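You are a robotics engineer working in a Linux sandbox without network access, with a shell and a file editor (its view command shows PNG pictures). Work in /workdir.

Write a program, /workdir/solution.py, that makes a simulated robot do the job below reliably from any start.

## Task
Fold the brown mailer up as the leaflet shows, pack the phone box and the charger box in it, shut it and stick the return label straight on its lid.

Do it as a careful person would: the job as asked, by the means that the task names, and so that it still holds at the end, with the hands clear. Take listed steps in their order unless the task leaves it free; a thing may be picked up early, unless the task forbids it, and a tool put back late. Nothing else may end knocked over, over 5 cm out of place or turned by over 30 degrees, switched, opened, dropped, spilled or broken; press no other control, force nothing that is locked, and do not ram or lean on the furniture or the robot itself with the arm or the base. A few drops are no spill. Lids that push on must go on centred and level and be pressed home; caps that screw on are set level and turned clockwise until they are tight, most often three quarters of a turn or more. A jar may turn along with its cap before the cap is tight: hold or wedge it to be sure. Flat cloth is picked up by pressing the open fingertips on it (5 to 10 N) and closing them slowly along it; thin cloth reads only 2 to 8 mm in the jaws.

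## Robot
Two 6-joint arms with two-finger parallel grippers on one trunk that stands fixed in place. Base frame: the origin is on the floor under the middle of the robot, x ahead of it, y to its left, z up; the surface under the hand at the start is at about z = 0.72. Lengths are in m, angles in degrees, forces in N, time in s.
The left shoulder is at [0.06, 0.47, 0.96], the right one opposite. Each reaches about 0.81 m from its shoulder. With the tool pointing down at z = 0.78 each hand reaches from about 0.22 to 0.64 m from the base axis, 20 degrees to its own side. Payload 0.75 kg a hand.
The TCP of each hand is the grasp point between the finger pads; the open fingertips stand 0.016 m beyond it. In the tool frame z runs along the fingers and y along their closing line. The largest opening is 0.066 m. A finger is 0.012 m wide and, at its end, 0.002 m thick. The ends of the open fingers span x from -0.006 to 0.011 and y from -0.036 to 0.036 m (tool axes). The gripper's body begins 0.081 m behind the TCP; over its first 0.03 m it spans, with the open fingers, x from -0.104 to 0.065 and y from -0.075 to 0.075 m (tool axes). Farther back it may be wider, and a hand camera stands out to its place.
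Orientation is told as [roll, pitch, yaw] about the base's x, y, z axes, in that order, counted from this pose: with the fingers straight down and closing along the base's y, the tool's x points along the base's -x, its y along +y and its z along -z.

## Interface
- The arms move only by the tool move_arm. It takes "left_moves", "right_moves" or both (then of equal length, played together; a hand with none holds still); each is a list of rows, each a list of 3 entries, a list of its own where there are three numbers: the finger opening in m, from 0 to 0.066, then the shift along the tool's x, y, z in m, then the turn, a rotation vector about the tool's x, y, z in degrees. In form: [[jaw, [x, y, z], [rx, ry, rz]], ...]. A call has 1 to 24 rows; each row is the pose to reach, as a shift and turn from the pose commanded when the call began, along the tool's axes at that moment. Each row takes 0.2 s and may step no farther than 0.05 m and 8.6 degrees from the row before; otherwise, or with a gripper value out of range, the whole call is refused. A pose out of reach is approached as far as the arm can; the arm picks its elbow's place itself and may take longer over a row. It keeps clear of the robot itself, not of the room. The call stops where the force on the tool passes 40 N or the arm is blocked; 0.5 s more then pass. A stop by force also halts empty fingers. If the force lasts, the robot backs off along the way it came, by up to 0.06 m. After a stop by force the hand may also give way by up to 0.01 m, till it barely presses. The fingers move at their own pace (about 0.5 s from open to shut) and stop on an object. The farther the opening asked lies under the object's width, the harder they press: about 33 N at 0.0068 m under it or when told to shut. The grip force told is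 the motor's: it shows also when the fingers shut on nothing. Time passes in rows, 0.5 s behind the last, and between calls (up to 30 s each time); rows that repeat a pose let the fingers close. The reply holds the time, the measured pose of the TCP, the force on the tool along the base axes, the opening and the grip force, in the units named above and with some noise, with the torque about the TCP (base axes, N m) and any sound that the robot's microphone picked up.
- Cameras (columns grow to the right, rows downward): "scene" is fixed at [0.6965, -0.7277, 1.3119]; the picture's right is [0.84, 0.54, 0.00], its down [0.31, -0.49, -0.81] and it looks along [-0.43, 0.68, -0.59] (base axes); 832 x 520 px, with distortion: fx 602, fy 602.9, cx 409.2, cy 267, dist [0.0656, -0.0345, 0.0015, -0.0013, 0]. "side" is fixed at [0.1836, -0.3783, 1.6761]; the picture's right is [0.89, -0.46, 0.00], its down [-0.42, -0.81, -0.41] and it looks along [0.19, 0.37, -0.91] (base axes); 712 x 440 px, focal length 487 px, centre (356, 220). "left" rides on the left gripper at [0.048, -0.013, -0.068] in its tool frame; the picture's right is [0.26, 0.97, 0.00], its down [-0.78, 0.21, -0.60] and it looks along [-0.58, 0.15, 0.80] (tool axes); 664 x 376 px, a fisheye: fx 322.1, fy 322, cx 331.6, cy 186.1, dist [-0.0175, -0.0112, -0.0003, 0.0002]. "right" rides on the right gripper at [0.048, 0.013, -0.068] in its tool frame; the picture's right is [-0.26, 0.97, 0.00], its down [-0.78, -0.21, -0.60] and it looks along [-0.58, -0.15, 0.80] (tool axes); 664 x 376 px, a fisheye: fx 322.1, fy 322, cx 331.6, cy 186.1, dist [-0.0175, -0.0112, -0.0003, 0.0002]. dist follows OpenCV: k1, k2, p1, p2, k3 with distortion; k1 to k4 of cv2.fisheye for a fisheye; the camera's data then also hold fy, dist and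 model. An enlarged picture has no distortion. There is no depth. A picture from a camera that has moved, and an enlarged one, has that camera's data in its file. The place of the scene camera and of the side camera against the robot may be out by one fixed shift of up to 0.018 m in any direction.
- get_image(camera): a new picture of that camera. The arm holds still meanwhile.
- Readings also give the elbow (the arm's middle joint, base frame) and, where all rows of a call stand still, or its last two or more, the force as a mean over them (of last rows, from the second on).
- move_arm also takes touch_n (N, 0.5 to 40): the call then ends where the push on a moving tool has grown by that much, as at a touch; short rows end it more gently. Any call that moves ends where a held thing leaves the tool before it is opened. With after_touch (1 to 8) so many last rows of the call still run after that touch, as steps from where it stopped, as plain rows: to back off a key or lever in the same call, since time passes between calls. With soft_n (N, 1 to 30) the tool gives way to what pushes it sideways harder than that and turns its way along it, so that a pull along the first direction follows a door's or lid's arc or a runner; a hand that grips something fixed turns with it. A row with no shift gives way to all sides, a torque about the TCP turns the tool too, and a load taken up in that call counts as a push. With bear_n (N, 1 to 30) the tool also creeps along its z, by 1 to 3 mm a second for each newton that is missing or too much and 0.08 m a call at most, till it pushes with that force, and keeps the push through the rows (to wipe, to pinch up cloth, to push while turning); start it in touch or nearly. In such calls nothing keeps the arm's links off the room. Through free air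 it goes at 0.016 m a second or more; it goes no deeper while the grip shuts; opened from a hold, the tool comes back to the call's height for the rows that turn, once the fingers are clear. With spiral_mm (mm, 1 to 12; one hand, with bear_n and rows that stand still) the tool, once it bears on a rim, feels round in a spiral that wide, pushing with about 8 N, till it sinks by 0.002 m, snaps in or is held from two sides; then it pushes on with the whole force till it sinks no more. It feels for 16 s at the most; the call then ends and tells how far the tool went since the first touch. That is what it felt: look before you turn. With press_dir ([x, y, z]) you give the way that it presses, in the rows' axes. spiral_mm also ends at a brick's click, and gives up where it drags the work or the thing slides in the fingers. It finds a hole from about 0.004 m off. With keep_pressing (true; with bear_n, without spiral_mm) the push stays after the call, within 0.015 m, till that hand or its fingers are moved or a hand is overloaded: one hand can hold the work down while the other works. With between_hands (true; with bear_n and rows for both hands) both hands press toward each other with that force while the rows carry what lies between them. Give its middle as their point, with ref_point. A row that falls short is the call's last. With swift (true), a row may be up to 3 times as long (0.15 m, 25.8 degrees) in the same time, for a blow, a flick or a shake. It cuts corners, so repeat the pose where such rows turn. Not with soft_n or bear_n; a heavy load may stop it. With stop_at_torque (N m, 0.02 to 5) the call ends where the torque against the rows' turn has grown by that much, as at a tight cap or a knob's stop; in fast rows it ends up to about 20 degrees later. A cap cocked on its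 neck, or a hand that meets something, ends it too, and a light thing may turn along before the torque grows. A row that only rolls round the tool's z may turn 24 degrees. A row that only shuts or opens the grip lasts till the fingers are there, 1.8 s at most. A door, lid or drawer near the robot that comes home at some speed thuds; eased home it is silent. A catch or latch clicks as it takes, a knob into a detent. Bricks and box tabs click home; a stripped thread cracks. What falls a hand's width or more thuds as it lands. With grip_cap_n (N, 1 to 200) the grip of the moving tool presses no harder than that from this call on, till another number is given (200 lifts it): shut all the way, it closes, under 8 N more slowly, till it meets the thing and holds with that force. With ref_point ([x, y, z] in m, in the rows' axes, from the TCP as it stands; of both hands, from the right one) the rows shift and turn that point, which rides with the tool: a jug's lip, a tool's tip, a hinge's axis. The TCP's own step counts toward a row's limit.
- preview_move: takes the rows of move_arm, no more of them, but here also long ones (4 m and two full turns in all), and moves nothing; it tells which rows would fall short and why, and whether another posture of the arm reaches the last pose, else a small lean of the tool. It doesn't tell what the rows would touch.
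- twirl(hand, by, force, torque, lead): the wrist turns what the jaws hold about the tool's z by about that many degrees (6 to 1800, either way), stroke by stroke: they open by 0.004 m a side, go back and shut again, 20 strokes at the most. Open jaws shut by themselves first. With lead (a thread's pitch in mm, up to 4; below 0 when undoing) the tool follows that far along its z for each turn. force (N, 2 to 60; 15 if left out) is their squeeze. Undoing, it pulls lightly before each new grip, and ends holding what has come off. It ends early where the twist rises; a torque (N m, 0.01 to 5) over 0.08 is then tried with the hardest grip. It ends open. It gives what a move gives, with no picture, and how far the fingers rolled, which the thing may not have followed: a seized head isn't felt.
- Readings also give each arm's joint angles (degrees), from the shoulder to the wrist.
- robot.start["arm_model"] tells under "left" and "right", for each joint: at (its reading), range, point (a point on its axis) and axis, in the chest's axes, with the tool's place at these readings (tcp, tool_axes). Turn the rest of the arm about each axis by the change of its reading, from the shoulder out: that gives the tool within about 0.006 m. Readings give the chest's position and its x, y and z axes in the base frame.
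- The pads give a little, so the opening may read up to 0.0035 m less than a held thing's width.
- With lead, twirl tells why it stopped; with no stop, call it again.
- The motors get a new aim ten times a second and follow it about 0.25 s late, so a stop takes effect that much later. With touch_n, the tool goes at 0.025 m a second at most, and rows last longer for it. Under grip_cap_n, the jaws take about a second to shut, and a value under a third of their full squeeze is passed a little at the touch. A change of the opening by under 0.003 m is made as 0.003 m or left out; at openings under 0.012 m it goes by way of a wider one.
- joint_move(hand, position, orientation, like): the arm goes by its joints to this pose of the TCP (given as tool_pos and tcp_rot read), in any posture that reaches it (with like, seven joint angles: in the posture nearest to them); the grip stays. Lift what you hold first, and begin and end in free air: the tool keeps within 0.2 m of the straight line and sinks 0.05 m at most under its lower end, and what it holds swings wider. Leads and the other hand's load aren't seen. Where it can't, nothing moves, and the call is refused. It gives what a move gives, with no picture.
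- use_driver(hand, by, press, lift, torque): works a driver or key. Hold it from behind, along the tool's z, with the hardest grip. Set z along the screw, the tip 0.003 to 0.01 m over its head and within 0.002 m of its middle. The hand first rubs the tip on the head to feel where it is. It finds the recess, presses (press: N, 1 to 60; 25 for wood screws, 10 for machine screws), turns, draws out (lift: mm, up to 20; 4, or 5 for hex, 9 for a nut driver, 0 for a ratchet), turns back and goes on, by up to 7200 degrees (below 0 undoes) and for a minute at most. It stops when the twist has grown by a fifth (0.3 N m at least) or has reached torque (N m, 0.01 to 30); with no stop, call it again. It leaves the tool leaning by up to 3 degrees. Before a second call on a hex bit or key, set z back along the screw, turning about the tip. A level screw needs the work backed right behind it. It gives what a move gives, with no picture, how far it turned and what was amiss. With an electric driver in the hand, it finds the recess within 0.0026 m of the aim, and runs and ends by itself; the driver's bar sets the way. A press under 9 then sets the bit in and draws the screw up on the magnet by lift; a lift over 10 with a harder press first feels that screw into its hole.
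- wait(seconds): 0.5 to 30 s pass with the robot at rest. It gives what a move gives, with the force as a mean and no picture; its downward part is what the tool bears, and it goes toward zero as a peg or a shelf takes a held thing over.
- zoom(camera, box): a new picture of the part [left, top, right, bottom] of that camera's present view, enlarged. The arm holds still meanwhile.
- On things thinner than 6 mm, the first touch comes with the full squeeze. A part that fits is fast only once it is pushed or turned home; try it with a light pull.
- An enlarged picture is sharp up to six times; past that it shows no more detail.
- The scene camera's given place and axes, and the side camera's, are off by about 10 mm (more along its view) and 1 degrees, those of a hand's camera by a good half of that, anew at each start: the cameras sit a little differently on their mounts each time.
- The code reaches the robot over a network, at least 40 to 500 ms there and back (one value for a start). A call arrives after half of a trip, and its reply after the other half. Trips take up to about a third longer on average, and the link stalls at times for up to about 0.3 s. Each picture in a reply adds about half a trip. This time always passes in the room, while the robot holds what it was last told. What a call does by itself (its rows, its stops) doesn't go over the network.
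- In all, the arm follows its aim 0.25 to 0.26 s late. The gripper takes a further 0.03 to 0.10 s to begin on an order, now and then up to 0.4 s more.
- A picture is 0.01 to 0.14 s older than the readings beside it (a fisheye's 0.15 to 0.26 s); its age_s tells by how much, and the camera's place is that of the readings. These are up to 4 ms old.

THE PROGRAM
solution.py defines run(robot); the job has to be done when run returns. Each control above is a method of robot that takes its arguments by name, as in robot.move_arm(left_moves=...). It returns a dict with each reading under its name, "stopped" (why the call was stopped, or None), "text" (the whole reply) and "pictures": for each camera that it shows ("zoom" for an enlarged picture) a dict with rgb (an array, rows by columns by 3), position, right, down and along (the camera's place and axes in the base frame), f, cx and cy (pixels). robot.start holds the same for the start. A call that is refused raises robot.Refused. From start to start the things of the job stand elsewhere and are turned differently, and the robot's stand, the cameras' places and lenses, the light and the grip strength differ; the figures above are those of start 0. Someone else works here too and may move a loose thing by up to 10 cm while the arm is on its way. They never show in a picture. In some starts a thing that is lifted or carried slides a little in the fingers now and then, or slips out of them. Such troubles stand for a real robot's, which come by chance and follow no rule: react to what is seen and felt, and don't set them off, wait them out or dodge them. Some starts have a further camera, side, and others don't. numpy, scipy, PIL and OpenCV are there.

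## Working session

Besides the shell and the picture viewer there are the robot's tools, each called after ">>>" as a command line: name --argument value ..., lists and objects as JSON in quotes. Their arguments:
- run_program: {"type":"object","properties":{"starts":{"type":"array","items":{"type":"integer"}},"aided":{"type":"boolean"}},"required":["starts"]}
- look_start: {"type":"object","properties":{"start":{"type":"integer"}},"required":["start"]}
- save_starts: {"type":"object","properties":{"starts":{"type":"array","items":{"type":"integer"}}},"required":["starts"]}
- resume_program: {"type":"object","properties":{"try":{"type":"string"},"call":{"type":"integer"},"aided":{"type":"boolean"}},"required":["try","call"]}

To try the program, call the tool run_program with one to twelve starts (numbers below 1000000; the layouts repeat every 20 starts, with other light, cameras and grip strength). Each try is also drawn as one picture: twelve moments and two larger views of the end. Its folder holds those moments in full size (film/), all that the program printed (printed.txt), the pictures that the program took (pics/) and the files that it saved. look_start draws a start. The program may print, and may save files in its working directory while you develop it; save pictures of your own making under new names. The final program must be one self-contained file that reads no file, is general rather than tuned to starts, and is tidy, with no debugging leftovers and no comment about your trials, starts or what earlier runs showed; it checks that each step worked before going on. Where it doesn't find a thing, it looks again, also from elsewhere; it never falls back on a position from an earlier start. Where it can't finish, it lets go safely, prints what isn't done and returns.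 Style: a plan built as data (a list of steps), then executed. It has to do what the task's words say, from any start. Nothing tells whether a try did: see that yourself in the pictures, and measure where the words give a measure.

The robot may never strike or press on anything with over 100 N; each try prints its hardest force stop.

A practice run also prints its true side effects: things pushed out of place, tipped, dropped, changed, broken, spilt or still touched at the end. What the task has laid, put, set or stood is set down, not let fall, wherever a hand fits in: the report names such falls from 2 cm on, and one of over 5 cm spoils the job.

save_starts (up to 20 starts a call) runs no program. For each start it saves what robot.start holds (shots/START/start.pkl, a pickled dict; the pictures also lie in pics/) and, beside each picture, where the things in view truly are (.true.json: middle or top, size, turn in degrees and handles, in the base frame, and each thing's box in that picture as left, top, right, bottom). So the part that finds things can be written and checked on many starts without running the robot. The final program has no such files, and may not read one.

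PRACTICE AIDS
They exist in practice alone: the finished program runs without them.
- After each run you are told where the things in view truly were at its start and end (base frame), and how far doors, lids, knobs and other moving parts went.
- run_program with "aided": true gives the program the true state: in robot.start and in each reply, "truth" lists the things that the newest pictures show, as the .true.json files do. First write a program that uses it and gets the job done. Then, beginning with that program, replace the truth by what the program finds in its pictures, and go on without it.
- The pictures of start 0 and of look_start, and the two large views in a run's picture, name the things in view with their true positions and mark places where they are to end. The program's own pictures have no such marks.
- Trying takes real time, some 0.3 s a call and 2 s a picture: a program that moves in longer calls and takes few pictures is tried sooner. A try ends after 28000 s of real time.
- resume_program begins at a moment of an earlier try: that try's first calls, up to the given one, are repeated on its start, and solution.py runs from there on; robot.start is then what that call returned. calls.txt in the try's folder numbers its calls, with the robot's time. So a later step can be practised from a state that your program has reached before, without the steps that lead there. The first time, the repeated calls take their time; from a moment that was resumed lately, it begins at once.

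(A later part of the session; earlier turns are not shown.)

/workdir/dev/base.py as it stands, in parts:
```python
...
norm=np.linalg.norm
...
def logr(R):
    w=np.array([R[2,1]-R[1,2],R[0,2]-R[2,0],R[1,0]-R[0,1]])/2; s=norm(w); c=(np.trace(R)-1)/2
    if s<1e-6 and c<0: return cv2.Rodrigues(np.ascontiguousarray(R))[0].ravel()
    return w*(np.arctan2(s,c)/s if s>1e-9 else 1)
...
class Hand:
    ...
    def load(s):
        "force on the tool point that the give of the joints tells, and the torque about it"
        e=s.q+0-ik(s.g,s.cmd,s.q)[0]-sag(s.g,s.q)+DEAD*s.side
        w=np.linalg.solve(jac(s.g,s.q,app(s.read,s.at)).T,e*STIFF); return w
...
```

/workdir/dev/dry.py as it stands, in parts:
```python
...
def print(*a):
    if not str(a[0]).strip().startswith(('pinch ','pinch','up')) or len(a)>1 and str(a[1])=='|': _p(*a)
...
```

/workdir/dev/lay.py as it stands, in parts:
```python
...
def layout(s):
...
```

```bash
cd /workdir/dev; cat paths.py steps.py e8.py mk.sh dry.py
```

```text
MIRROR=np.diag([1.,-1,1])
def lean(u=0,v=0,spin=0):
    "hand leaning toward +v by v, then toward +u by u; spin 0 closes along v, 180 too but with the camera toward +u"
    return ry(rad(u))@rx(-rad(v))@rz(rad(spin))@R0
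def tool(a,c):
    "hand whose wrist lies along a and whose fingers close along c"
    z=-unit(a); y=unit(c-z*(z@c)); return np.c_[np.cross(y,z),y,z]
class W:
    "a waypoint in the mailer's frame, in mm, for the left hand: the tip of finger f (0: between them) at p"
    def __init__(s,p,R,jaw=0,f=0,cmd=None,push=None,**ang): s.p=np.array(p,float); s.R=R; s.jaw=jaw; s.f=f; s.cmd=jaw if cmd is None else cmd; s.push=push; s.ang=ang
    def but(s,d=(0,0,0),back=0,**kw):
        w=W(s.p+d-back*s.R[:,2],s.R,s.jaw,s.f,s.cmd); w.__dict__.update(kw); return w
    def off(s,g=1): return TIP+[0,g*s.f*(s.jaw/2+1)/1e3,0]
    def pose(s,g=1): M=MIRROR if g<0 else np.eye(3); return at_tip(M@s.p/1e3,M@s.R@M,s.off(g))
def panel_frame(name,ang): F=frames(np.eye(4),ang)[name]; return F[:3,:3],lambda p:app(F,np.array(p)/1e3)*1e3
def ear_grip(wall,th,e,beta,jaw=3,cmd=0):
    "the hand on an ear that is bent by e on a wall at th, turned by beta toward the wall's top"
    ang={wall:th,wall+'_earL':e}; R,loc=panel_frame(wall+'_earL',ang); g=1 if wall=='back' else -1; a=np.array([g*np.sin(rad(beta)),np.cos(rad(beta)),0])
    return W(loc(np.array([g*86,120,-2.4])-6*a),R@tool(a,-UP),jaw,1,cmd,**ang)
WALL_TURN={'front':((0,42,-10),(20,42,2),(45,36,26),(70,20,42),(90,0,47),(105,-7,47),(120,-13,47),(135,-18,47),(152,-26,47),(166,-34,47)),
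           'back':((0,42,30),(20,38,30),(45,26,30),(70,12,30),(90,0,30),(105,-5,30),(120,-12,30),(135,-19,30),(152,-28,30),(164,-36,30))}
def wall_strokes(wall):
    turn=[ear_grip(wall,*k) for k in WALL_TURN[wall]]; R=ear_grip(wall,0,35,WALL_TURN[wall][0][2]).R; a=unit(-R[:,2]*[1,1,0]); p=turn[0].p*[1,1,0]+a*5
    return [W(p+a*38+[0,0,4.5],R,66,1),W(p+a*30+[0,0,2.5],R,66,1),W(p+[0,0,4],R,66,1)],turn
def pinch_stroke(u,edge,top,spin=0,span=61):
    f=1 if spin else -1
    return [W((u,edge-span-1,2.8),lean(0,-a,spin),span-5*(a/50)**2,f) for a in(-2.4,0,3,7,12,18,24,30,36) if a<=top]
EAR_KEYS={'back':((95,134,30,4,-.1,0),(60,131,26,8,-.2,0),(41,127,29,22,-.24,25),(28,116,33,38,-.24,53),(22,100,37,47,-.24,80),(23,86,33,47,-.24,105),(30,74,26,35,-.24,127),(40,66,22,24,-.24,150),(47,65,21,16,-.24,165),
                  (43,65,21,16,-.24,165),(37,66,22,21,-.24,150),(27,74,24,29,-.24,127),(21,84,26,32,-.24,108),(21,94,28,46,-.24,90)),
          'front':((100,133,26,4,.2,0),(62,131,22,8,.1,0),(41,127,26,22,0,25),(28,116,31,38,0,53),(22,100,36,48,0,80),(23,86,33,48,0,105),(30,74,26,33,0,127),(41,67,22,18,0,150),(48,65,22,11,0,165),
                   (41,65,22,11,0,165),(34,67,22,18,0,150),(26,74,24,26,0,127),(21,84,26,31,0,108),(21,94,28,46,0,90))}
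def ear_stroke(wall):
    "one finger sweeps the ear round and squeezes it to the wall, the other backs the wall"
    g=1 if wall=='back' else -1
    way=[W((g*u,v,z),tool((a,0.8,0.55) if g>0 else(a,0.7,0.7),np.array([1.,0,0])),jaw,-g,**{wall+'_earL':e}) for u,v,z,jaw,a,e in EAR_KEYS[wall]]
    return way[:9],way[9:]
def side_strokes():
    R=lean(8,45,180); u=-26
    lift=[W((u,232,4.5),R,50,-1),W((u,226,2.5),R,50,-1),W((u,206,4),R,50,-1)]
    lift+=[W((u,98+r*np.cos(rad(a)),r*np.sin(rad(a))),R,50,-1,outerL=o,topL=t,innerL=t) for a,r,o,t in((15,105,10,10),(35,103,28,12),(55,102,48,14),(75,100,66,16),(95,97,86,18),(112,92,90,30),(122,88,90,37))]
    roll=[W((u,v,z),lean(7,t,180),jaw,1,push=(0,0,-f),outerL=o,topL=k,innerL=i) for v,z,t,jaw,f,o,k,i in((172,74,42,54,0,46,23,14),(146,70,42,54,0,48,23,14),(114,80,42,54,0,68,26,16),(84,79,38,54,2,88,35,22),(75,65,30,50,5,90,58,32),(70,56,22,44,7,90,70,40),(68,45,15,38,7,90,78,52),(69,34,10,32,7,90,83,62),(74,24,5,26,2,90,86,72),(81,26,0,18,-3,90,86,84),(89,28,0,9,-5,90,90,90))]
    return lift,roll
HOLD_FLAT=W((35,25,2.8),lean(0,25)@rz(-np.pi/2),50)
HOLD=W((-12,25,3.2),lean(-4,22,200))
SEAT=W((-12,93,62),lean(0,10,270))
class Side:
    "one hand, driven by waypoints that are mirrored for the right hand"
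    def __init__(s,b,name): s.b=b; s.n=name; s.h=b.h[name]; s.g=SIDE[name]; s.M=MIRROR if s.g<0 else np.eye(3); s.tag='L' if s.g>0 else 'R'
    def pose(s,w): return s.b.B@w.pose(s.g)
    def go(s,*way,**kw):
        s.h.at=way[-1].off(s.g); s.b.way=(s,way)
        r=s.b.move(**{s.n:[(s.pose(w),w.cmd/1e3,None if w.push is None else s.b.B[:3,:3]@s.M@np.asarray(w.push,float)) for w in way]},**kw)
        for w in way: s.b.ang.update({k.replace('L',s.tag):a for k,a in w.ang.items()})
        s.b.way=None; s.at=way[-1]
        if r and r['stopped'] and 'held thing' not in str(r['stopped']): raise RuntimeError('stopped')
        return r
    def tip(s,f=0): return (s.M@app(inv(s.b.B),app(s.h.T,TIP+[0,s.g*f*(s.h.width/2+0.001),0]))*1e3).round(1)
    def perch(s,R,jaw=60): return W((-25,185,135),R,jaw)
    def reach(s,w,*via,flip=False,settle=True):
        "from the perch beside the mailer to w, by way of via"
        b=s.b; T=s.pose(s.perch(w.R))
        if flip!=(s.h.qc[4]<0): b.move(**{s.n:(None,w.cmd/1e3)},hold=1); b.swing(s.n,T,flip)
        else: b.jmove(**{s.n:(T,w.cmd/1e3)})
        s.go(*via,w,step=0.025,hold=1)
        if settle: b.settle(s.n)
    def leave(s,*via):
        s.go(*via,s.perch(via[-1].R,via[-1].cmd),step=0.03); s.h.trim=np.zeros(6)
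    def press(s,w,force,**kw):
        s.reach(w.but((0,0,7)),w.but((0,10,95)),**kw); s.go(w,w.but(push=(0,0,-force)),step=0.004,hold=1)
    def lift(s):
        w=s.at; s.go(w.but(push=(0,0,0)),w.but((0,0,12)),step=0.01); s.leave(w.but((0,10,95)))
def pinch(s,way):
    "the inner finger bears on the card while the outer one picks the flap's edge up"
    s.press(way[0].but(jaw=66,cmd=66),9)
    s.go(way[0].but(cmd=way[0].jaw-5),hold=3,grip_cap_n=7); print('pinch',s.h.width,s.h.grip,s.tip(way[0].f),s.tip(-way[0].f))
    d=s.h.width*1e3-way[0].jaw
    s.go(*[w.but(jaw=w.jaw+d,cmd=w.jaw+d-5) for w in way[1:]],turn=8,hold=1); print('  up',s.h.width,s.h.grip)
    w=s.at; s.go(w.but((0,0,2),push=(0,0,0)),hold=1)
    s.go(w.but((0,0,10),jaw=66,cmd=66),step=0.005,grip_cap_n=200); s.leave(w.but((0,15,90),jaw=66,cmd=66))
def raise_wall(s,o,wall):
    b=s.b; under,turn=wall_strokes(wall)
    pinch(s,pinch_stroke(85 if wall=='back' else -85,146.5,30)); b.ang[wall+'_ear'+s.tag]=14; look(b,s.n,'pinched'); follow(b)
    o.press(HOLD_FLAT,12)
    s.reach(under[0],under[0].but((0,0,60)),flip=wall=='back'); s.go(*under[1:],step=0.008)
    s.go(turn[0].but(cmd=3),step=0.005); s.go(turn[0],hold=3,grip_cap_n=200)
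    if wall=='back': o.lift()
    s.go(*turn[1:5],step=0.008,turn=5)
    for k,t in b.trials:
        s.go(*turn[5:k],step=0.008,turn=5,hold=2); b.take(b.r.wait(seconds=t)); look(b,s.n,f'top {s.tip(1)} {s.h.width}')
        s.go(*turn[k-2:3:-1],step=0.008,turn=6); w=s.at.but(jaw=30,cmd=30,f=0); s.go(w,hold=2); b.told={}; look(b,s.n,'free')
        if(k,t)!=b.trials[-1]: s.go(turn[4],hold=3)
    s.leave(w.but(back=50)); b.ang[wall]=86
    if wall=='front': o.lift()
    look(b,s.n,wall); follow(b)
def fold_ears(s,o):
    b=s.b; o.press(HOLD,22)
    for wall in('back','front'):
        way,out=ear_stroke(wall); s.reach(way[0],way[0].but(back=50),flip=True); s.go(*way[1:],step=0.01,hold=2); look(b,s.n,f'{wall} ear {s.tip(s.at.f)}')
        s.go(*out,step=0.012); s.leave(s.at.but(back=70)); b.ang[wall+'_ear'+s.tag]=90; look(b,s.n,'rest')
    o.lift(); follow(b)
def fold_side(s,o):
    b=s.b; lift,roll=side_strokes()
    o.press(HOLD,20)
    s.reach(lift[0],lift[0].but((0,0,60)),flip=True); s.go(*lift[1:3],step=0.008); s.go(*lift[3:],step=0.015,hold=1); look(b,s.n,f'lifted {s.tip(-1)}')
    s.go(*lift[-2:5:-1],step=0.02); s.go(s.at.but(back=50),roll[0].but(back=10,ang=dict(outerL=46,topL=14,innerL=14)),roll[0],hold=1); look(b,s.n,'rest')
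    s.go(*roll[1:3],step=0.01); s.go(*roll[3:-3],step=0.006)
    for w in roll[-3:]: s.go(w,step=0.004,hold=2); look(b,s.n,f'{w.p[1:]} {s.tip(1)[1:]} {s.h.width}')
    s.go(s.at.but(cmd=0,push=(0,0,0)),hold=4); look(b,s.n,f'hard {s.tip(1)} {s.h.width} {s.h.grip}')
    w=s.at.but(f=0,d=(0,6,0),jaw=36,cmd=36); s.go(w,hold=2); s.leave(w.but((0,0,60)),w.but((0,30,90),R=lift[0].R)); look(b,s.n,'done')
    o.lift(); follow(b)
def seat(s):
    s.press(SEAT,25); look(s.b,s.n,f'seat {s.tip()}'); s.lift(); look(s.b,s.n,'seated')
def flat(T,z): return pose([T[0,3],T[1,3],z],rz(np.arctan2(T[1,0]-T[0,1],T[0,0]+T[1,1])))
def drag(L,R,goal,w=W((-22,65,3),lean(0,12,205))):
    b=L.b; L.press(w,7); R.press(w,7); B0=cmd=b.B; tips=lambda:np.array([app(s.h.T,TIP)[:2] for s in(L,R)]); P=tips()
    for k in range(4):
        cmd=flat(blend(np.eye(4),goal@inv(b.B),0.9 if k else 1)@cmd,B0[2,3])
        b.move(**{s.n:cmd@w.pose(s.g) for s in(L,R)},step=0.008,turn=3,hold=1)
        Q=tips(); a,c=P[0]-P[1],Q[0]-Q[1]; Rz=rz(np.arctan2(c[1],c[0])-np.arctan2(a[1],a[0])); b.B=pose(np.r_[Q.mean(0),0]-Rz@np.r_[P.mean(0),0],Rz)@B0; e=inv(goal)@b.B
        print('drag',(e[:2,3]*1e3).round(1),deg(logr(e[:3,:3])[2]).round(1))
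        if norm(e[:2,3])<0.003 and abs(logr(e[:3,:3])[2])<0.03: break
    for s in(L,R): s.h.trim=np.zeros(6)
    b.move(**{s.n:s.pose(w) for s in(L,R)}); L.lift(); R.lift()
@guard
def run(robot,st):
    b,L,R=begin(robot,st,46); follow_now(b)
    seat(L); fold_side(R,L); seat(R); b.pic('side'); checkpoint(b)
#!/bin/bash
cd /workdir/dev; cat "$@" > ../solution.py; python3 -m py_compile ../solution.py
"dry run of the steps with a perfect robot; reports what the hands would touch"
import sys
for f in('base','model','paths','steps'): exec(open(f+'.py').read())
src=open('chk.py').read(); exec(src[src.index('def slab'):src.index('def tool_T')])
def look(*a,**k): pass
def follow(b): pass
def stack():
    f=sys._getframe(1)
    while f: yield f.f_code.co_name,f.f_lineno; f=f.f_back
class Dry:
    def __init__(s,X=0.338,Y=0.05,yaw=0):
        s.B=pose([X,Y,TABLE],rz(rad(yaw))); s.ang={}; s.h={n:Hand(n) for n in SIDE}; s.way=None; s.seen={}; s.t=0
        for n,h in s.h.items(): h.goal=pose([0.33,0.32*h.g+0.02,1.0],R0); h.qc=h.q=best_q0(h,h.goal); h.jaw=h.width=0.066; h.grip=0; h.read=h.goal
    jmove=Bot.jmove
    class r: wait=lambda seconds:0
    def settle(s,*a,**k): pass
    def take(s,*a): pass
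    def swing(s,n,T,flip): h=s.h[n]; h.qc=h.q=best_q(h,T,flip); h.goal=h.read=T; s.note('swing q',1e9)
    def note(s,k,d):
        if d>=6: return
        st=[f'{f}:{l}' for f,l in stack() if f not in('note','move','check','go','<module>','jmove')]
        k=('/'.join(st[::-1]),k); s.seen[k]=min(d,s.seen.get(k,1e9))
    def move(s,left=None,right=None,step=0.03,turn=7,hold=0,**kw):
        for n,w in(('left',left),('right',right)):
            if w is None: continue
            h=s.h[n]; ang=dict(s.ang)
            for i,x in enumerate(w if isinstance(w,list) else[w]):
                x=(x if isinstance(x,tuple) else(x,))+(None,); T=h.goal if x[0] is None else x[0]; j=h.jaw if x[1] is None else x[1]; a1=dict(ang)
                if s.way: a1.update({k.replace('L',s.way[0].tag):a for k,a in s.way[1][i].ang.items()}); j=s.way[1][i].jaw/1e3
                s.t+=0.2*np.ceil(max(norm(T[:3,3]-h.goal[:3,3])/step,deg(norm(logr(T[:3,:3].T@h.goal[:3,:3])))/turn,1))
                k=int(max(norm(T[:3,3]-h.goal[:3,3])/0.015,deg(norm(logr(T[:3,:3].T@h.goal[:3,:3])))/8))+1
                for t in np.arange(1,k+1)/k: s.check(h,blend(h.goal,T,t),h.jaw+t*(j-h.jaw),{m:ang.get(m,0)+t*(a1[m]-ang.get(m,0)) for m in a1})
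                h.goal=h.read=T; h.jaw=h.width=j; ang=a1
        s.t+=0.8+0.2*hold
    def check(s,h,T,jaw,ang):
        free=any(f in('reach','leave','jmove') for f,l in stack())
        q,bad=ik(h.g,T,h.qc)
        if bad>0 or abs(q[4])<0.15: s.note(f'{h.name[0]} RANGE {deg(q).round(-1).astype(int)}',0)
        h.qc=h.q=q; F=frames(s.B,ang); o=s.h['left' if h.g<0 else 'right']; allp=[]
        for n,P in parts(jaw*1e3).items():
            P=P[::2]; Wd=app(T,P/1e3); allp.append(Wd[::4]); fin=n[0]=='f'
            if not fin: s.note(f'{h.name[0]} {n}/table',(Wd[:,2].min()-TABLE)*1e3-12)
            s.note(f'{h.name[0]} {n}/PLATFORM',np.hypot(np.maximum(Wd[:,0]-0.178,0),np.maximum(Wd[:,2]-0.855,0)).min()*1e3)
            if fin and not free: continue
            for k in PANELS:
                L=app(inv(F[k]),Wd)*1e3; L=L[abs(L[:,2])<8]
                if len(L) and not(fin and abs(F[k][2,2])>0.99): s.note(f'{h.name[0]} {n}/{k}',poly_dist(L,PANELS[k][3]).min()+3*fin)
        from scipy.spatial import cKDTree
        d=cKDTree(np.vstack([app(o.goal,P[::6]/1e3) for P in parts(o.jaw*1e3).values()])).query(np.vstack(allp))[0].min()*1e3
        s.note(f'{h.name[0]} HANDS(-15)',d-15)
    def report(s):
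        by={}
        for (w,k),d in s.seen.items(): by.setdefault(w,[]).append(f'{k} {d:.0f}')
        for w,v in by.items(): print(w,'|',', '.join(v))
        s.seen={}; print('-- t',round(s.t))
def best_q0(h,T): h.qc=h.q=np.array([0.9,0.5,1.5,0,1.,0]); return best_q(h,T)
_p=print
def print(*a):
    if not str(a[0]).strip().startswith(('pinch ','pinch','up')) or len(a)>1 and str(a[1])=='|': _p(*a)
b=Dry(); b.trials=[(10,1)]; L,R=Side(b,'left'),Side(b,'right')
exec(sys.argv[1]); b.report()
```

View /workdir/pics/leaf.png

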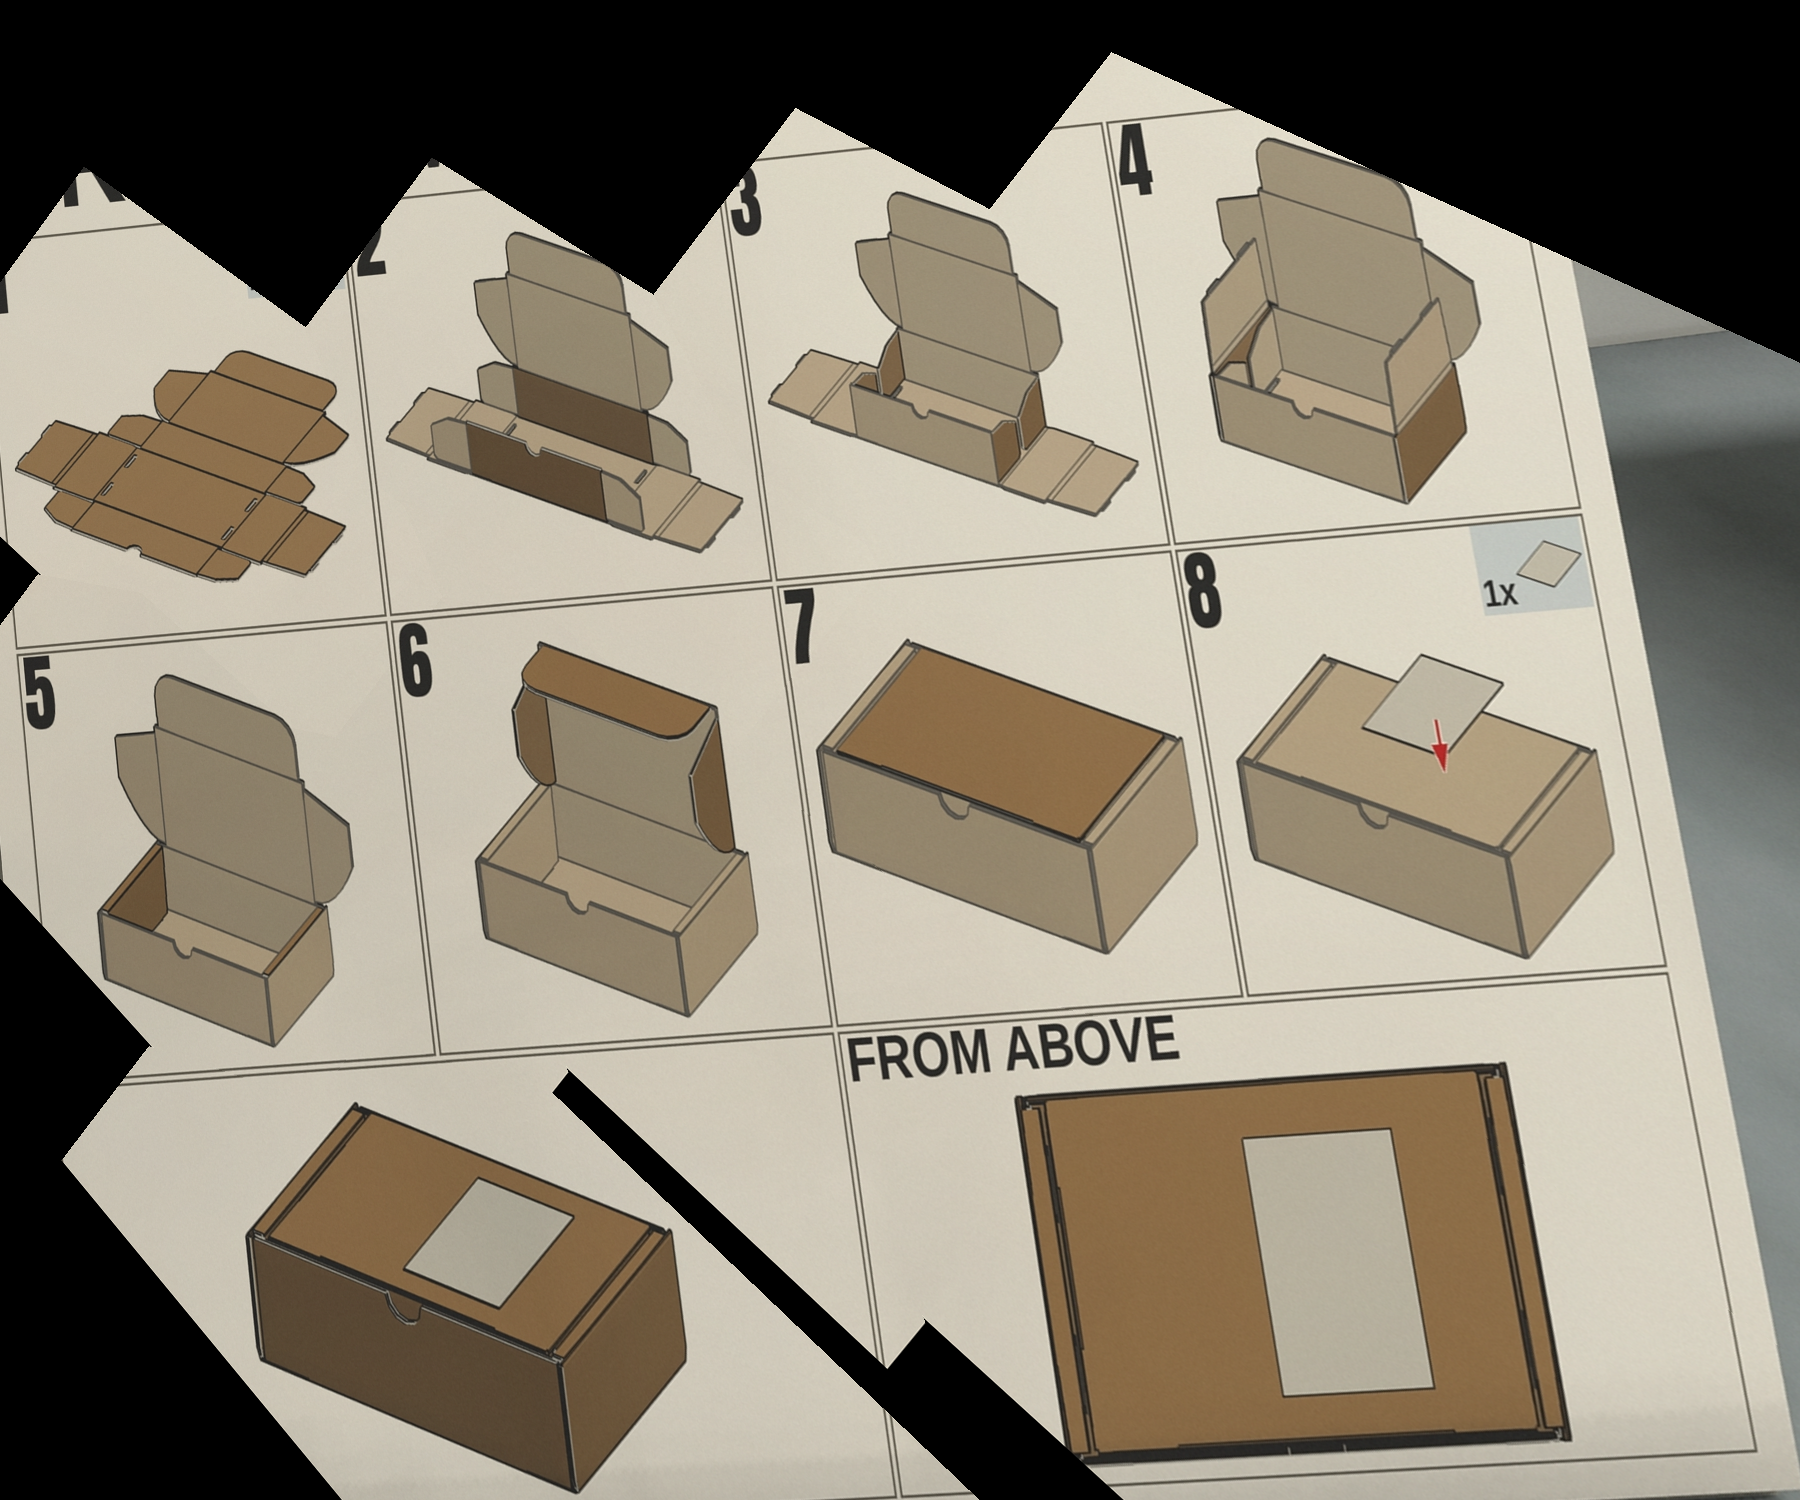

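```bash
cd /workdir; ls runs/047_start16 runs/047_start16/pics | head -60; tail -5 runs/047_start16/calls.txt; cat dev/chk.py dev/util.py dev/lay.py
```

```text
runs/047_start16:
cal.pkl
calls.txt
film
film.png
log.pkl
mlog.pkl
pics
printed.txt
solution.py

runs/047_start16/pics:
336_side.json
336_side.png
337_scene.json
337_scene.png
345_left.json
345_left.png
348_left.json
348_left.png
359_right.json
359_right.png
362_right.json
362_right.png
366_right.json
366_right.png
368_right.json
368_right.png
370_right.json
370_right.png
372_right.json
372_right.png
375_right.json
375_right.png
383_right.json
383_right.png
386_right.json
386_right.png
387_side.json
387_side.png
329 716.4 s move_arm
330 718.4 s move_arm
331 718.7 s get_image
332 719.2 s get_image
333 720.7 s wait
"offline clearance check of strokes given in left-side box coordinates"
exec(open('base.py').read()); exec(open('model.py').read()); exec(open('steps.py').read()); exec(open('paths.py').read())
def slab(lo,hi,n=5.):
    "points on the frustum between rectangles (x0,x1,y0,y1,d)"
    lo,hi=np.array(lo,float),np.array(hi,float); out=[]
    for t in np.linspace(0,1,int(abs(hi[4]-lo[4])/n)+2):
        x0,x1,y0,y1,d=lo+t*(hi-lo); X,Y=np.meshgrid(np.linspace(x0,x1,int((x1-x0)/n)+2),np.linspace(y0,y1,int(abs(y1-y0)/n)+2))
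        k=np.ones(X.shape,bool)
        if 0<t<1: k[1:-1,1:-1]=False
        out.append(np.c_[X[k],Y[k],np.full(k.sum(),16-d)])
    return np.vstack(out)
FING=np.vstack([slab((-2.5,7.5,0,2,0),(-9,14,1.5,11.5,25),1.5),slab((-9,14,1.5,11.5,25),(-22,25,4.5,31,75),3),slab((-22,25,4.5,31,75),(-22,25,6,41,97),4)])
BODY={'rail':slab((-20,20,-62,62,95),(-20,20,-62,62,115),4),'motor':slab((-32,32,-32,32,115),(-32,32,-32,32,240)),'d405':slab((-110,-60,-22,22,110),(-110,-25,-22,22,155),4),'eye':slab((35,65,-30,5,82),(25,65,-30,5,115),4)}
def parts(jaw): return dict(BODY,**{'f+':FING+[0,jaw/2,0],'f-':(FING+[0,jaw/2,0])*[1,-1,1]})
def poly_dist(P,poly):
    a=np.array(poly,float); b=np.roll(a,-1,0); d=b-a; w=P[:,None,:2]-a; t=np.clip((w*d).sum(2)/(d*d).sum(1),0,1); e=norm(w-t[...,None]*d,axis=2).min(1)
    c=((a[:,1]>P[:,None,1])!=(b[:,1]>P[:,None,1]))&(P[:,None,0]<a[:,0]+w[...,1]*d[:,0]/np.where(d[:,1]==0,1e-9,d[:,1]))
    ins=c.sum(1)%2==1; z=np.abs(P[:,2])-1.4
    return np.where(ins,np.where(z<1,-np.minimum(e,9)*(z<0.6)+z*(z>=0.6),z),np.hypot(e,np.maximum(z,0)))
def tool_T(p,R,jaw,f): return at_tip(np.array(p)/1e3,R,TIP+[0,f*(jaw/2+1)/1e3,0])
def check(way,X=0.335,Y=0.0,lim=6,skip=(),other=None,q=None):
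    B=pose([X,Y,TABLE])
    for p,R,jaw,f,ang in way:
        T=tool_T(p,R,jaw,f); F=frames(np.eye(4),ang); msg=[]
        if q is None:
            q=ik(1,B@T,np.array([0.9,0.5,1.5,0,1.,0]))[0]
            if q[4]<0: q[3:]=[q[3]-np.pi*np.sign(q[3]),-q[4],q[5]-np.pi*np.sign(q[5])]
        q,bad=ik(1,B@T,q); pl=1e9
        for n,P in parts(jaw).items():
            W=app(T,P/1e3)
            if W[:,2].min()*1e3<lim and n[0]!='f' or W[:,2].min()<-0.0005: msg.append(f'{n}/table {W[:,2].min()*1e3:.0f}')
            pl=min(pl,np.hypot(np.maximum(W[:,0]+X-0.178,0),np.maximum(W[:,2]-0.135,0)).min()*1e3)
            for k in PANELS:
                if (n,k) in skip: continue
                L=app(inv(F[k]),W)*1e3; L=L[abs(L[:,2])<lim+2]
                if len(L):
                    d=poly_dist(L,PANELS[k][3]).min()
                    if d<lim: msg.append(f'{n}/{k} {d:.0f}')
        if pl<8: msg.append(f'PLATFORM {pl:.0f}')
        print(np.round(p).astype(int),'q',deg(q[1:]).round().astype(int),'BAD' if bad>0 else '',' '.join(f'{k}={v:.0f}' for k,v in ang.items() if k in check.show),'|',', '.join(msg))
check.show=('back','front')
import glob,pickle,cv2,numpy as np,sys
def rundir(k=None):
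    ds=sorted(glob.glob('/workdir/runs/*'))
    return ds[-1] if k is None else [d for d in ds if int(d.split('/')[-1].split('_')[0])==k][0]
def load(k=None): return pickle.load(open(glob.glob(rundir(k)+'/**/log.pkl',recursive=True)[0],'rb'))
def sheet(ims,cols,w,name='t',gamma=0.75,labels=None):
    h=int(w*max(i.shape[0]/i.shape[1] for i in ims)); out=np.zeros((h*((len(ims)+cols-1)//cols),w*cols,3),np.uint8)
    for i,im in enumerate(ims):
        im=cv2.resize(im,(w,int(w*im.shape[0]/im.shape[1])),interpolation=cv2.INTER_AREA); im=np.ascontiguousarray((255*(im/255.)**gamma).astype(np.uint8)[...,::-1])
        cv2.putText(im,str(labels[i] if labels else i),(4,18),0,0.55,(0,255,255),2)
        out[i//cols*h:i//cols*h+im.shape[0],i%cols*w:i%cols*w+w]=im[:h]
    cv2.imwrite(f'/workdir/pics/{name}.png',out)
if __name__=='__main__':
    L=load(int(sys.argv[1]) if int(sys.argv[1])>0 else None); sel=eval(sys.argv[4]) if len(sys.argv)>4 else range(len(L))
    sel=[i for i in sel if i<len(L)]
    sheet([L[i]['c']['rgb'] for i in sel],int(sys.argv[2]),int(sys.argv[3]),labels=[f"{i} {L[i]['tag']}" for i in sel]); print(len(L))
exec(open('base.py').read()); exec(open('model.py').read()); exec(open('calib.py').read())
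import json,glob
def layout(s):
    d={}
    for f in glob.glob(f'/workdir/shots/{s}/pics/*.true.json'):
        for t in json.load(open(f))['things']: d[t['name']]=t
    x,y,a=json.load(open('/workdir/poses.json'))[str(s)]
    d['B']=pose([x,y,TABLE],rz(a))
    l=d['return label']
    if 'label feeder' not in d:
        a=rad(l['yaw']+90); d['label feeder']=dict(centre=np.array(l['centre'])+[0.043*np.cos(a),0.043*np.sin(a),-0.038],size=[0.12,0.118,0.075],yaw=l['yaw'])
    return d
def rect(t): return app(pose(t['centre'],rz(rad(t['yaw']))),np.array([[1,1,0],[1,-1,0],[-1,-1,0],[-1,1,0]])*np.array(t['size'])/2)
if __name__=='__main__':
    out=[]
    for s in range(20):
        d=layout(s); st=pickle.load(open(f'/workdir/shots/{s}/start.pkl','rb')); c=st['pictures'].get('side',st['pictures']['scene'])
        g=0.0025; gx=np.arange(0.8,0.05,-g); gy=np.arange(0.5,-0.5,-g)
        im,ok=overhead(c,gx=gx,gy=gy); im=np.ascontiguousarray(np.uint8(im*ok[...,None])[...,::-1])
        px=lambda P:np.int32(np.c_[(0.5-P[:,1])/g,(0.8-P[:,0])/g])
        for p in PANELS.values(): cv2.polylines(im,[px(app(d['B'],np.c_[np.array(p[3])/1e3,np.zeros(len(p[3]))]))],True,(0,120,255),1)
        for n,col in(('phone box',(255,0,0)),('charger box',(255,0,0)),('return label',(0,255,0)),('label feeder',(0,0,255))): cv2.polylines(im,[px(rect(d[n]))],True,col,1)
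        cv2.polylines(im,[px(np.array([[0.165,-.5],[0.165,.5]]))],False,(0,255,255),1)
        cv2.putText(im,str(s),(4,20),0,0.7,(0,255,255),2); out.append(im)
    cv2.imwrite('/workdir/pics/t.png',np.vstack([np.hstack(out[i:i+5]) for i in range(0,20,5)]))
```

```bash
cd /workdir; tail -3 runs/047_start16/calls.txt; wc -l runs/047_start16/calls.txt; cat runs/047_start16/printed.txt | tail -30; python3 - <<'E'
import pickle
L=pickle.load(open('/workdir/runs/047_start16/log.pkl','rb'))
for t in L[-1]['truth']: print({k:v for k,v in t.items() if k not in('box',)})
E
```

```text
331 718.7 s get_image
332 719.2 s get_image
333 720.7 s wait
333 runs/047_start16/calls.txt
  new {"left joints allow a turn about the tool's z of": '[140.0, -200.0]'}
swing 631.6 [ 38.   8. 119.  10.  46. -57.] [ 38.   8. 120.  10.  47. -57.] None
seat [-3.5 94.2 67.2] topL=80 innerL=99 outerL=90 back_earL=90 wingL=-4 front=90 back=86 innerR=10 | moved [-0.1 -1.3] -0.3
  new {'heard': 'click, click'}
  ! 644.0 ['heard: click, click']
seated front_earR=92 back_earR=92 | moved [-1.  -1.6] 0.0
  new {"right joints allow a turn about the tool's z of": '[310.0, -30.0]'}
swing 663.0 [  30.   18.  119. -113.  -46.  -18.] [  30.   17.  119. -113.  -45.  -19.] None
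lifted [-23.1  53.2  75.9] innerR=29 topR=48 back=88 outerR=90 | moved [-0.1 -2.1] -0.3
rest innerR=13 topR=23 outerR=46 | moved [-0.1 -2.1] -0.3
  new {'left_mean force': '[-2.78, 2.18, 26.06]', 'right_mean force': '[-4.57, -5.98, 4.49]'}
[74. 24.] [75.6 24.1] 0.026 innerR=57 outerR=89 topR=98 back_earR=90 | moved [-0.1 -2.1] -0.3
[81. 26.] [80.5 25.8] 0.0208 front_earR=89 innerR=63 | moved [-0.1 -2.1] -0.3
  new {'stopped in row 4 (right hand)': 'the held thing left the tool; the commanded pose is now the '}
  ! 690.0 ['stopped in row 4 (right hand): the held thing left the tool; the commanded pose is now the measured one']
[89. 28.] [90.1 29. ] 0.0113 innerR=107 topR=70 | moved [ 0.9 -3.1] -0.3
hard [-23.3  91.7  31.4] 0.0084 29.9 topR=73 | moved [ 2.9 -2.2] 0.7
done front_earL=90 innerR=102 | moved [ 2.9 -2.2] 0.7
swing 707.8 [ 45.  19. 102.   9.  54. -53.] [ 44.  19. 102.   9.  54. -53.] None
seat [-3.1 97.5 65.6] topR=78 wingR=-3 | moved [0. 0.] -0.0
seated innerR=101 | moved [-1.  0.] 1.0
{'name': 'brown mailer', 'centre': [0.361, 0.041, 0.721], 'size': [0.196, 0.113, 0.003], 'yaw': -87.0, 'tilt': 0, 'foot_top_z': [0.72, 0.723]}
{'name': 'phone box', 'centre': [0.606, 0.345, 0.729], 'size': [0.132, 0.058, 0.018], 'yaw': 110.0, 'tilt': 0, 'foot_top_z': [0.72, 0.738]}
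{'name': 'brown mailer inside', 'top': [0.365, 0.041, 0.723], 'size': [0.152, 0.086], 'yaw': -87.0}
{'name': 'charger box', 'centre': [0.371, 0.387, 0.729], 'size': [0.056, 0.04, 0.018], 'yaw': 49.0, 'tilt': 0, 'foot_top_z': [0.72, 0.738]}
{'name': 'return label', 'centre': [0.488, -0.178, 0.751], 'size': [0.06, 0.08, 0.0], 'yaw': -90.0, 'tilt': 50, 'foot_top_z': [0.72, 0.781]}
{'name': 'brown mailer right lid wing', 'centre': [0.427, -0.065, 0.836], 'handles': [[0.428, -0.085, 0.848]], 'moves': 'turns', 'axis': [-0.03, 0.0, -1.0], 'pivot': [0.426, -0.043, 0.834], 'now': -0.5, 'shut_open': [90.0, 0.0]}
{'name': 'brown mailer left lid wing', 'centre': [0.418, 0.152, 0.836], 'handles': [[0.417, 0.173, 0.848]], 'moves': 'turns', 'axis': [0.03, 0.0, 1.0], 'pivot': [0.418, 0.131, 0.834], 'now': -0.8, 'shut_open': [90.0, 0.0]}
{'name': 'brown mailer right wall top', 'centre': [0.365, -0.054, 0.781], 'moves': 'turns', 'axis': [-1.0, -0.04, 0.0], 'pivot': [0.366, -0.057, 0.781], 'now': 78.3, 'shut_open': [90.0, 0.0]}
{'name': 'brown mailer left wall top', 'centre': [0.357, 0.136, 0.781], 'moves': 'turns', 'axis': [1.0, 0.04, 0.0], 'pivot': [0.357, 0.14, 0.781], 'now': 80.4, 'shut_open': [90.0, 0.0]}
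{'name': 'brown mailer right outer wall', 'centre': [0.366, -0.057, 0.751], 'moves': 'turns', 'axis': [-1.0, -0.04, 0.0], 'pivot': [0.366, -0.057, 0.721], 'now': 89.6, 'shut_open': [90.0, 0.0]}
{'name': 'brown mailer right front ear', 'centre': [0.333, -0.055, 0.75], 'handles': [[0.353, -0.055, 0.747]], 'moves': 'turns', 'axis': [-0.03, 0.0, 1.0], 'pivot': [0.308, -0.056, 0.752], 'now': 89.5, 'shut_open': [90.0, 0.0]}
{'name': 'brown mailer right inner wall', 'centre': [0.365, -0.05, 0.753], 'handles': [[0.365, -0.05, 0.732]], 'moves': 'turns', 'axis': [-1.0, -0.04, 0.0], 'pivot': [0.365, -0.051, 0.782], 'now': 100.8, 'shut_open': [90.0, 0.0]}
{'name': 'brown mailer right back ear', 'centre': [0.398, -0.052, 0.751], 'handles': [[0.378, -0.054, 0.747]], 'moves': 'turns', 'axis': [-0.04, 0.0, -1.0], 'pivot': [0.423, -0.051, 0.752], 'now': 89.5, 'shut_open': [90.0, 0.0]}
{'name': 'brown mailer left outer wall', 'centre': [0.357, 0.14, 0.751], 'moves': 'turns', 'axis': [1.0, 0.04, 0.0], 'pivot': [0.357, 0.139, 0.721], 'now': 89.6, 'shut_open': [90.0, 0.0]}
{'name': 'brown mailer left inner wall', 'centre': [0.357, 0.132, 0.753], 'handles': [[0.357, 0.132, 0.731]], 'moves': 'turns', 'axis': [1.0, 0.04, 0.0], 'pivot': [0.357, 0.133, 0.782], 'now': 98.8, 'shut_open': [90.0, 0.0]}
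{'name': 'brown mailer left back ear', 'centre': [0.39, 0.138, 0.751], 'handles': [[0.37, 0.137, 0.747]], 'moves': 'turns', 'axis': [0.04, 0.0, 1.0], 'pivot': [0.415, 0.138, 0.752], 'now': 89.5, 'shut_open': [90.0, 0.0]}
```

View /workdir/runs/047_start16/pics/387_side.png

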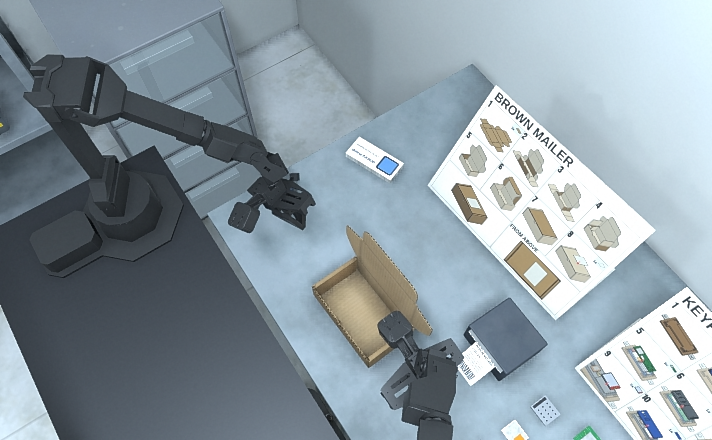

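```bash
cd /workdir/dev; cat > a8.py <<'E'
src=open('lay.py').read(); exec(src[:src.index("if __name__")])
for s in range(20):
    d=layout(s); o=[]
    for n in('phone box','charger box','return label'):
        t=d[n]; g=-1 if n[0]=='r' else 1; v=np.array(t['centre'][:2])-[0.06,0.47*g]; az=deg(np.arctan2(v[1],v[0]))
        o.append(f"{n[0]} {t['centre'][0]:.3f},{t['centre'][1]:.3f} yaw{t['yaw']:5.0f} r={norm(v):.3f} rel={(t['yaw']-az+90)%180-90:4.0f}")
    B=d['B']; print(f"{s:2d} B {B[0,3]:.3f},{B[1,3]:6.3f},{deg(logr(B[:3,:3])[2]):4.0f} |",' | '.join(o))
E
python3 a8.py; python3 lay.py
```

```text
 0 B 0.232,-0.017,   4 | p 0.590,0.134 yaw  -25 r=0.628 rel=   7 | c 0.458,0.197 yaw   -1 r=0.483 rel=  33 | r 0.398,-0.395 yaw  -94 r=0.346 rel=  73
 1 B 0.282,-0.057,  25 | p 0.543,0.197 yaw  -96 r=0.555 rel= -67 | c 0.353,0.224 yaw  -21 r=0.383 rel=  19 | r 0.373,-0.357 yaw  -66 r=0.333 rel= -86
 2 B 0.263,-0.011, -16 | p 0.521,0.186 yaw  -61 r=0.541 rel= -29 | c 0.412,0.263 yaw  -58 r=0.408 rel= -28 | r 0.425,-0.266 yaw -121 r=0.418 rel=  30
 3 B 0.291, 0.025,  23 | p 0.612,0.268 yaw   71 r=0.588 rel= -89 | c 0.291,0.282 yaw -110 r=0.298 rel= -71 | r 0.421,-0.241 yaw  -73 r=0.428 rel=  75
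 4 B 0.294, 0.004,   6 | p 0.471,0.245 yaw   47 r=0.469 rel=  76 | c 0.588,0.176 yaw    5 r=0.604 rel=  34 | r 0.452,-0.274 yaw -110 r=0.438 rel=  43
 5 B 0.275, 0.039, -30 | p 0.508,0.264 yaw   86 r=0.493 rel= -69 | c 0.410,0.290 yaw  -76 r=0.394 rel= -49 | r 0.424,-0.303 yaw -102 r=0.400 rel=  53
 6 B 0.268, 0.110,  14 | p 0.469,0.361 yaw -170 r=0.423 rel=  25 | c 0.340,0.324 yaw  -48 r=0.316 rel= -20 | r 0.443,-0.177 yaw  -80 r=0.482 rel=  63
 7 B 0.357, 0.071, -16 | p 0.569,0.298 yaw   69 r=0.537 rel=  88 | c 0.314,0.309 yaw  -54 r=0.301 rel= -22 | r 0.478,-0.252 yaw  -70 r=0.471 rel=  82
 8 B 0.291, 0.025,   8 | p 0.619,0.235 yaw  107 r=0.606 rel= -50 | c 0.382,0.280 yaw -125 r=0.374 rel=  86 | r 0.442,-0.299 yaw  -64 r=0.419 rel= -88
 9 B 0.342,-0.013, -23 | p 0.529,0.198 yaw  114 r=0.542 rel= -36 | c 0.266,0.251 yaw -116 r=0.301 rel= -69 | r 0.485,-0.296 yaw -103 r=0.459 rel=  55
10 B 0.289, 0.064, -27 | p 0.588,0.257 yaw   97 r=0.569 rel= -61 | c 0.586,0.107 yaw   72 r=0.639 rel= -73 | r 0.439,-0.277 yaw -108 r=0.425 rel=  45
11 B 0.331, 0.017,  18 | p 0.518,0.291 yaw -125 r=0.492 rel=  76 | c 0.394,0.333 yaw   93 r=0.361 rel= -65 | r 0.491,-0.229 yaw -101 r=0.494 rel=  50
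12 B 0.328,-0.021, -23 | p 0.571,0.211 yaw   33 r=0.573 rel=  60 | c 0.436,0.253 yaw  -24 r=0.434 rel=   6 | r 0.437,-0.337 yaw -107 r=0.400 rel=  54
13 B 0.252, 0.106,  -6 | p 0.562,0.277 yaw   36 r=0.538 rel=  57 | c 0.413,0.336 yaw -155 r=0.378 rel=  46 | r 0.358,-0.243 yaw  -94 r=0.375 rel=  49
14 B 0.276, 0.034,  26 | p 0.500,0.260 yaw  172 r=0.488 rel=  18 | c 0.534,0.361 yaw  -98 r=0.486 rel= -85 | r 0.308,-0.256 yaw  -99 r=0.328 rel=  40
15 B 0.336, 0.006,  -4 | p 0.585,0.256 yaw   -5 r=0.567 rel=  17 | c 0.393,0.279 yaw  -71 r=0.384 rel= -41 | r 0.501,-0.293 yaw  -61 r=0.475 rel= -83
16 B 0.332, 0.109,  15 | p 0.606,0.345 yaw  110 r=0.560 rel= -57 | c 0.371,0.387 yaw   49 r=0.322 rel=  64 | r 0.522,-0.174 yaw  -90 r=0.549 rel=  57
17 B 0.313,-0.054,  31 | p 0.500,0.194 yaw  -15 r=0.519 rel=  17 | c 0.374,0.240 yaw   17 r=0.389 rel=  53 | r 0.381,-0.337 yaw  -67 r=0.347 rel= -90
18 B 0.306,-0.139,   2 | p 0.481,0.152 yaw   87 r=0.528 rel= -56 | c 0.335,0.189 yaw  -64 r=0.393 rel= -18 | r 0.397,-0.373 yaw  -86 r=0.351 rel=  78
19 B 0.336,-0.048,   4 | p 0.507,0.196 yaw  116 r=0.524 rel= -32 | c 0.275,0.219 yaw -125 r=0.330 rel= -76 | r 0.404,-0.301 yaw -118 r=0.383 rel=  36
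```

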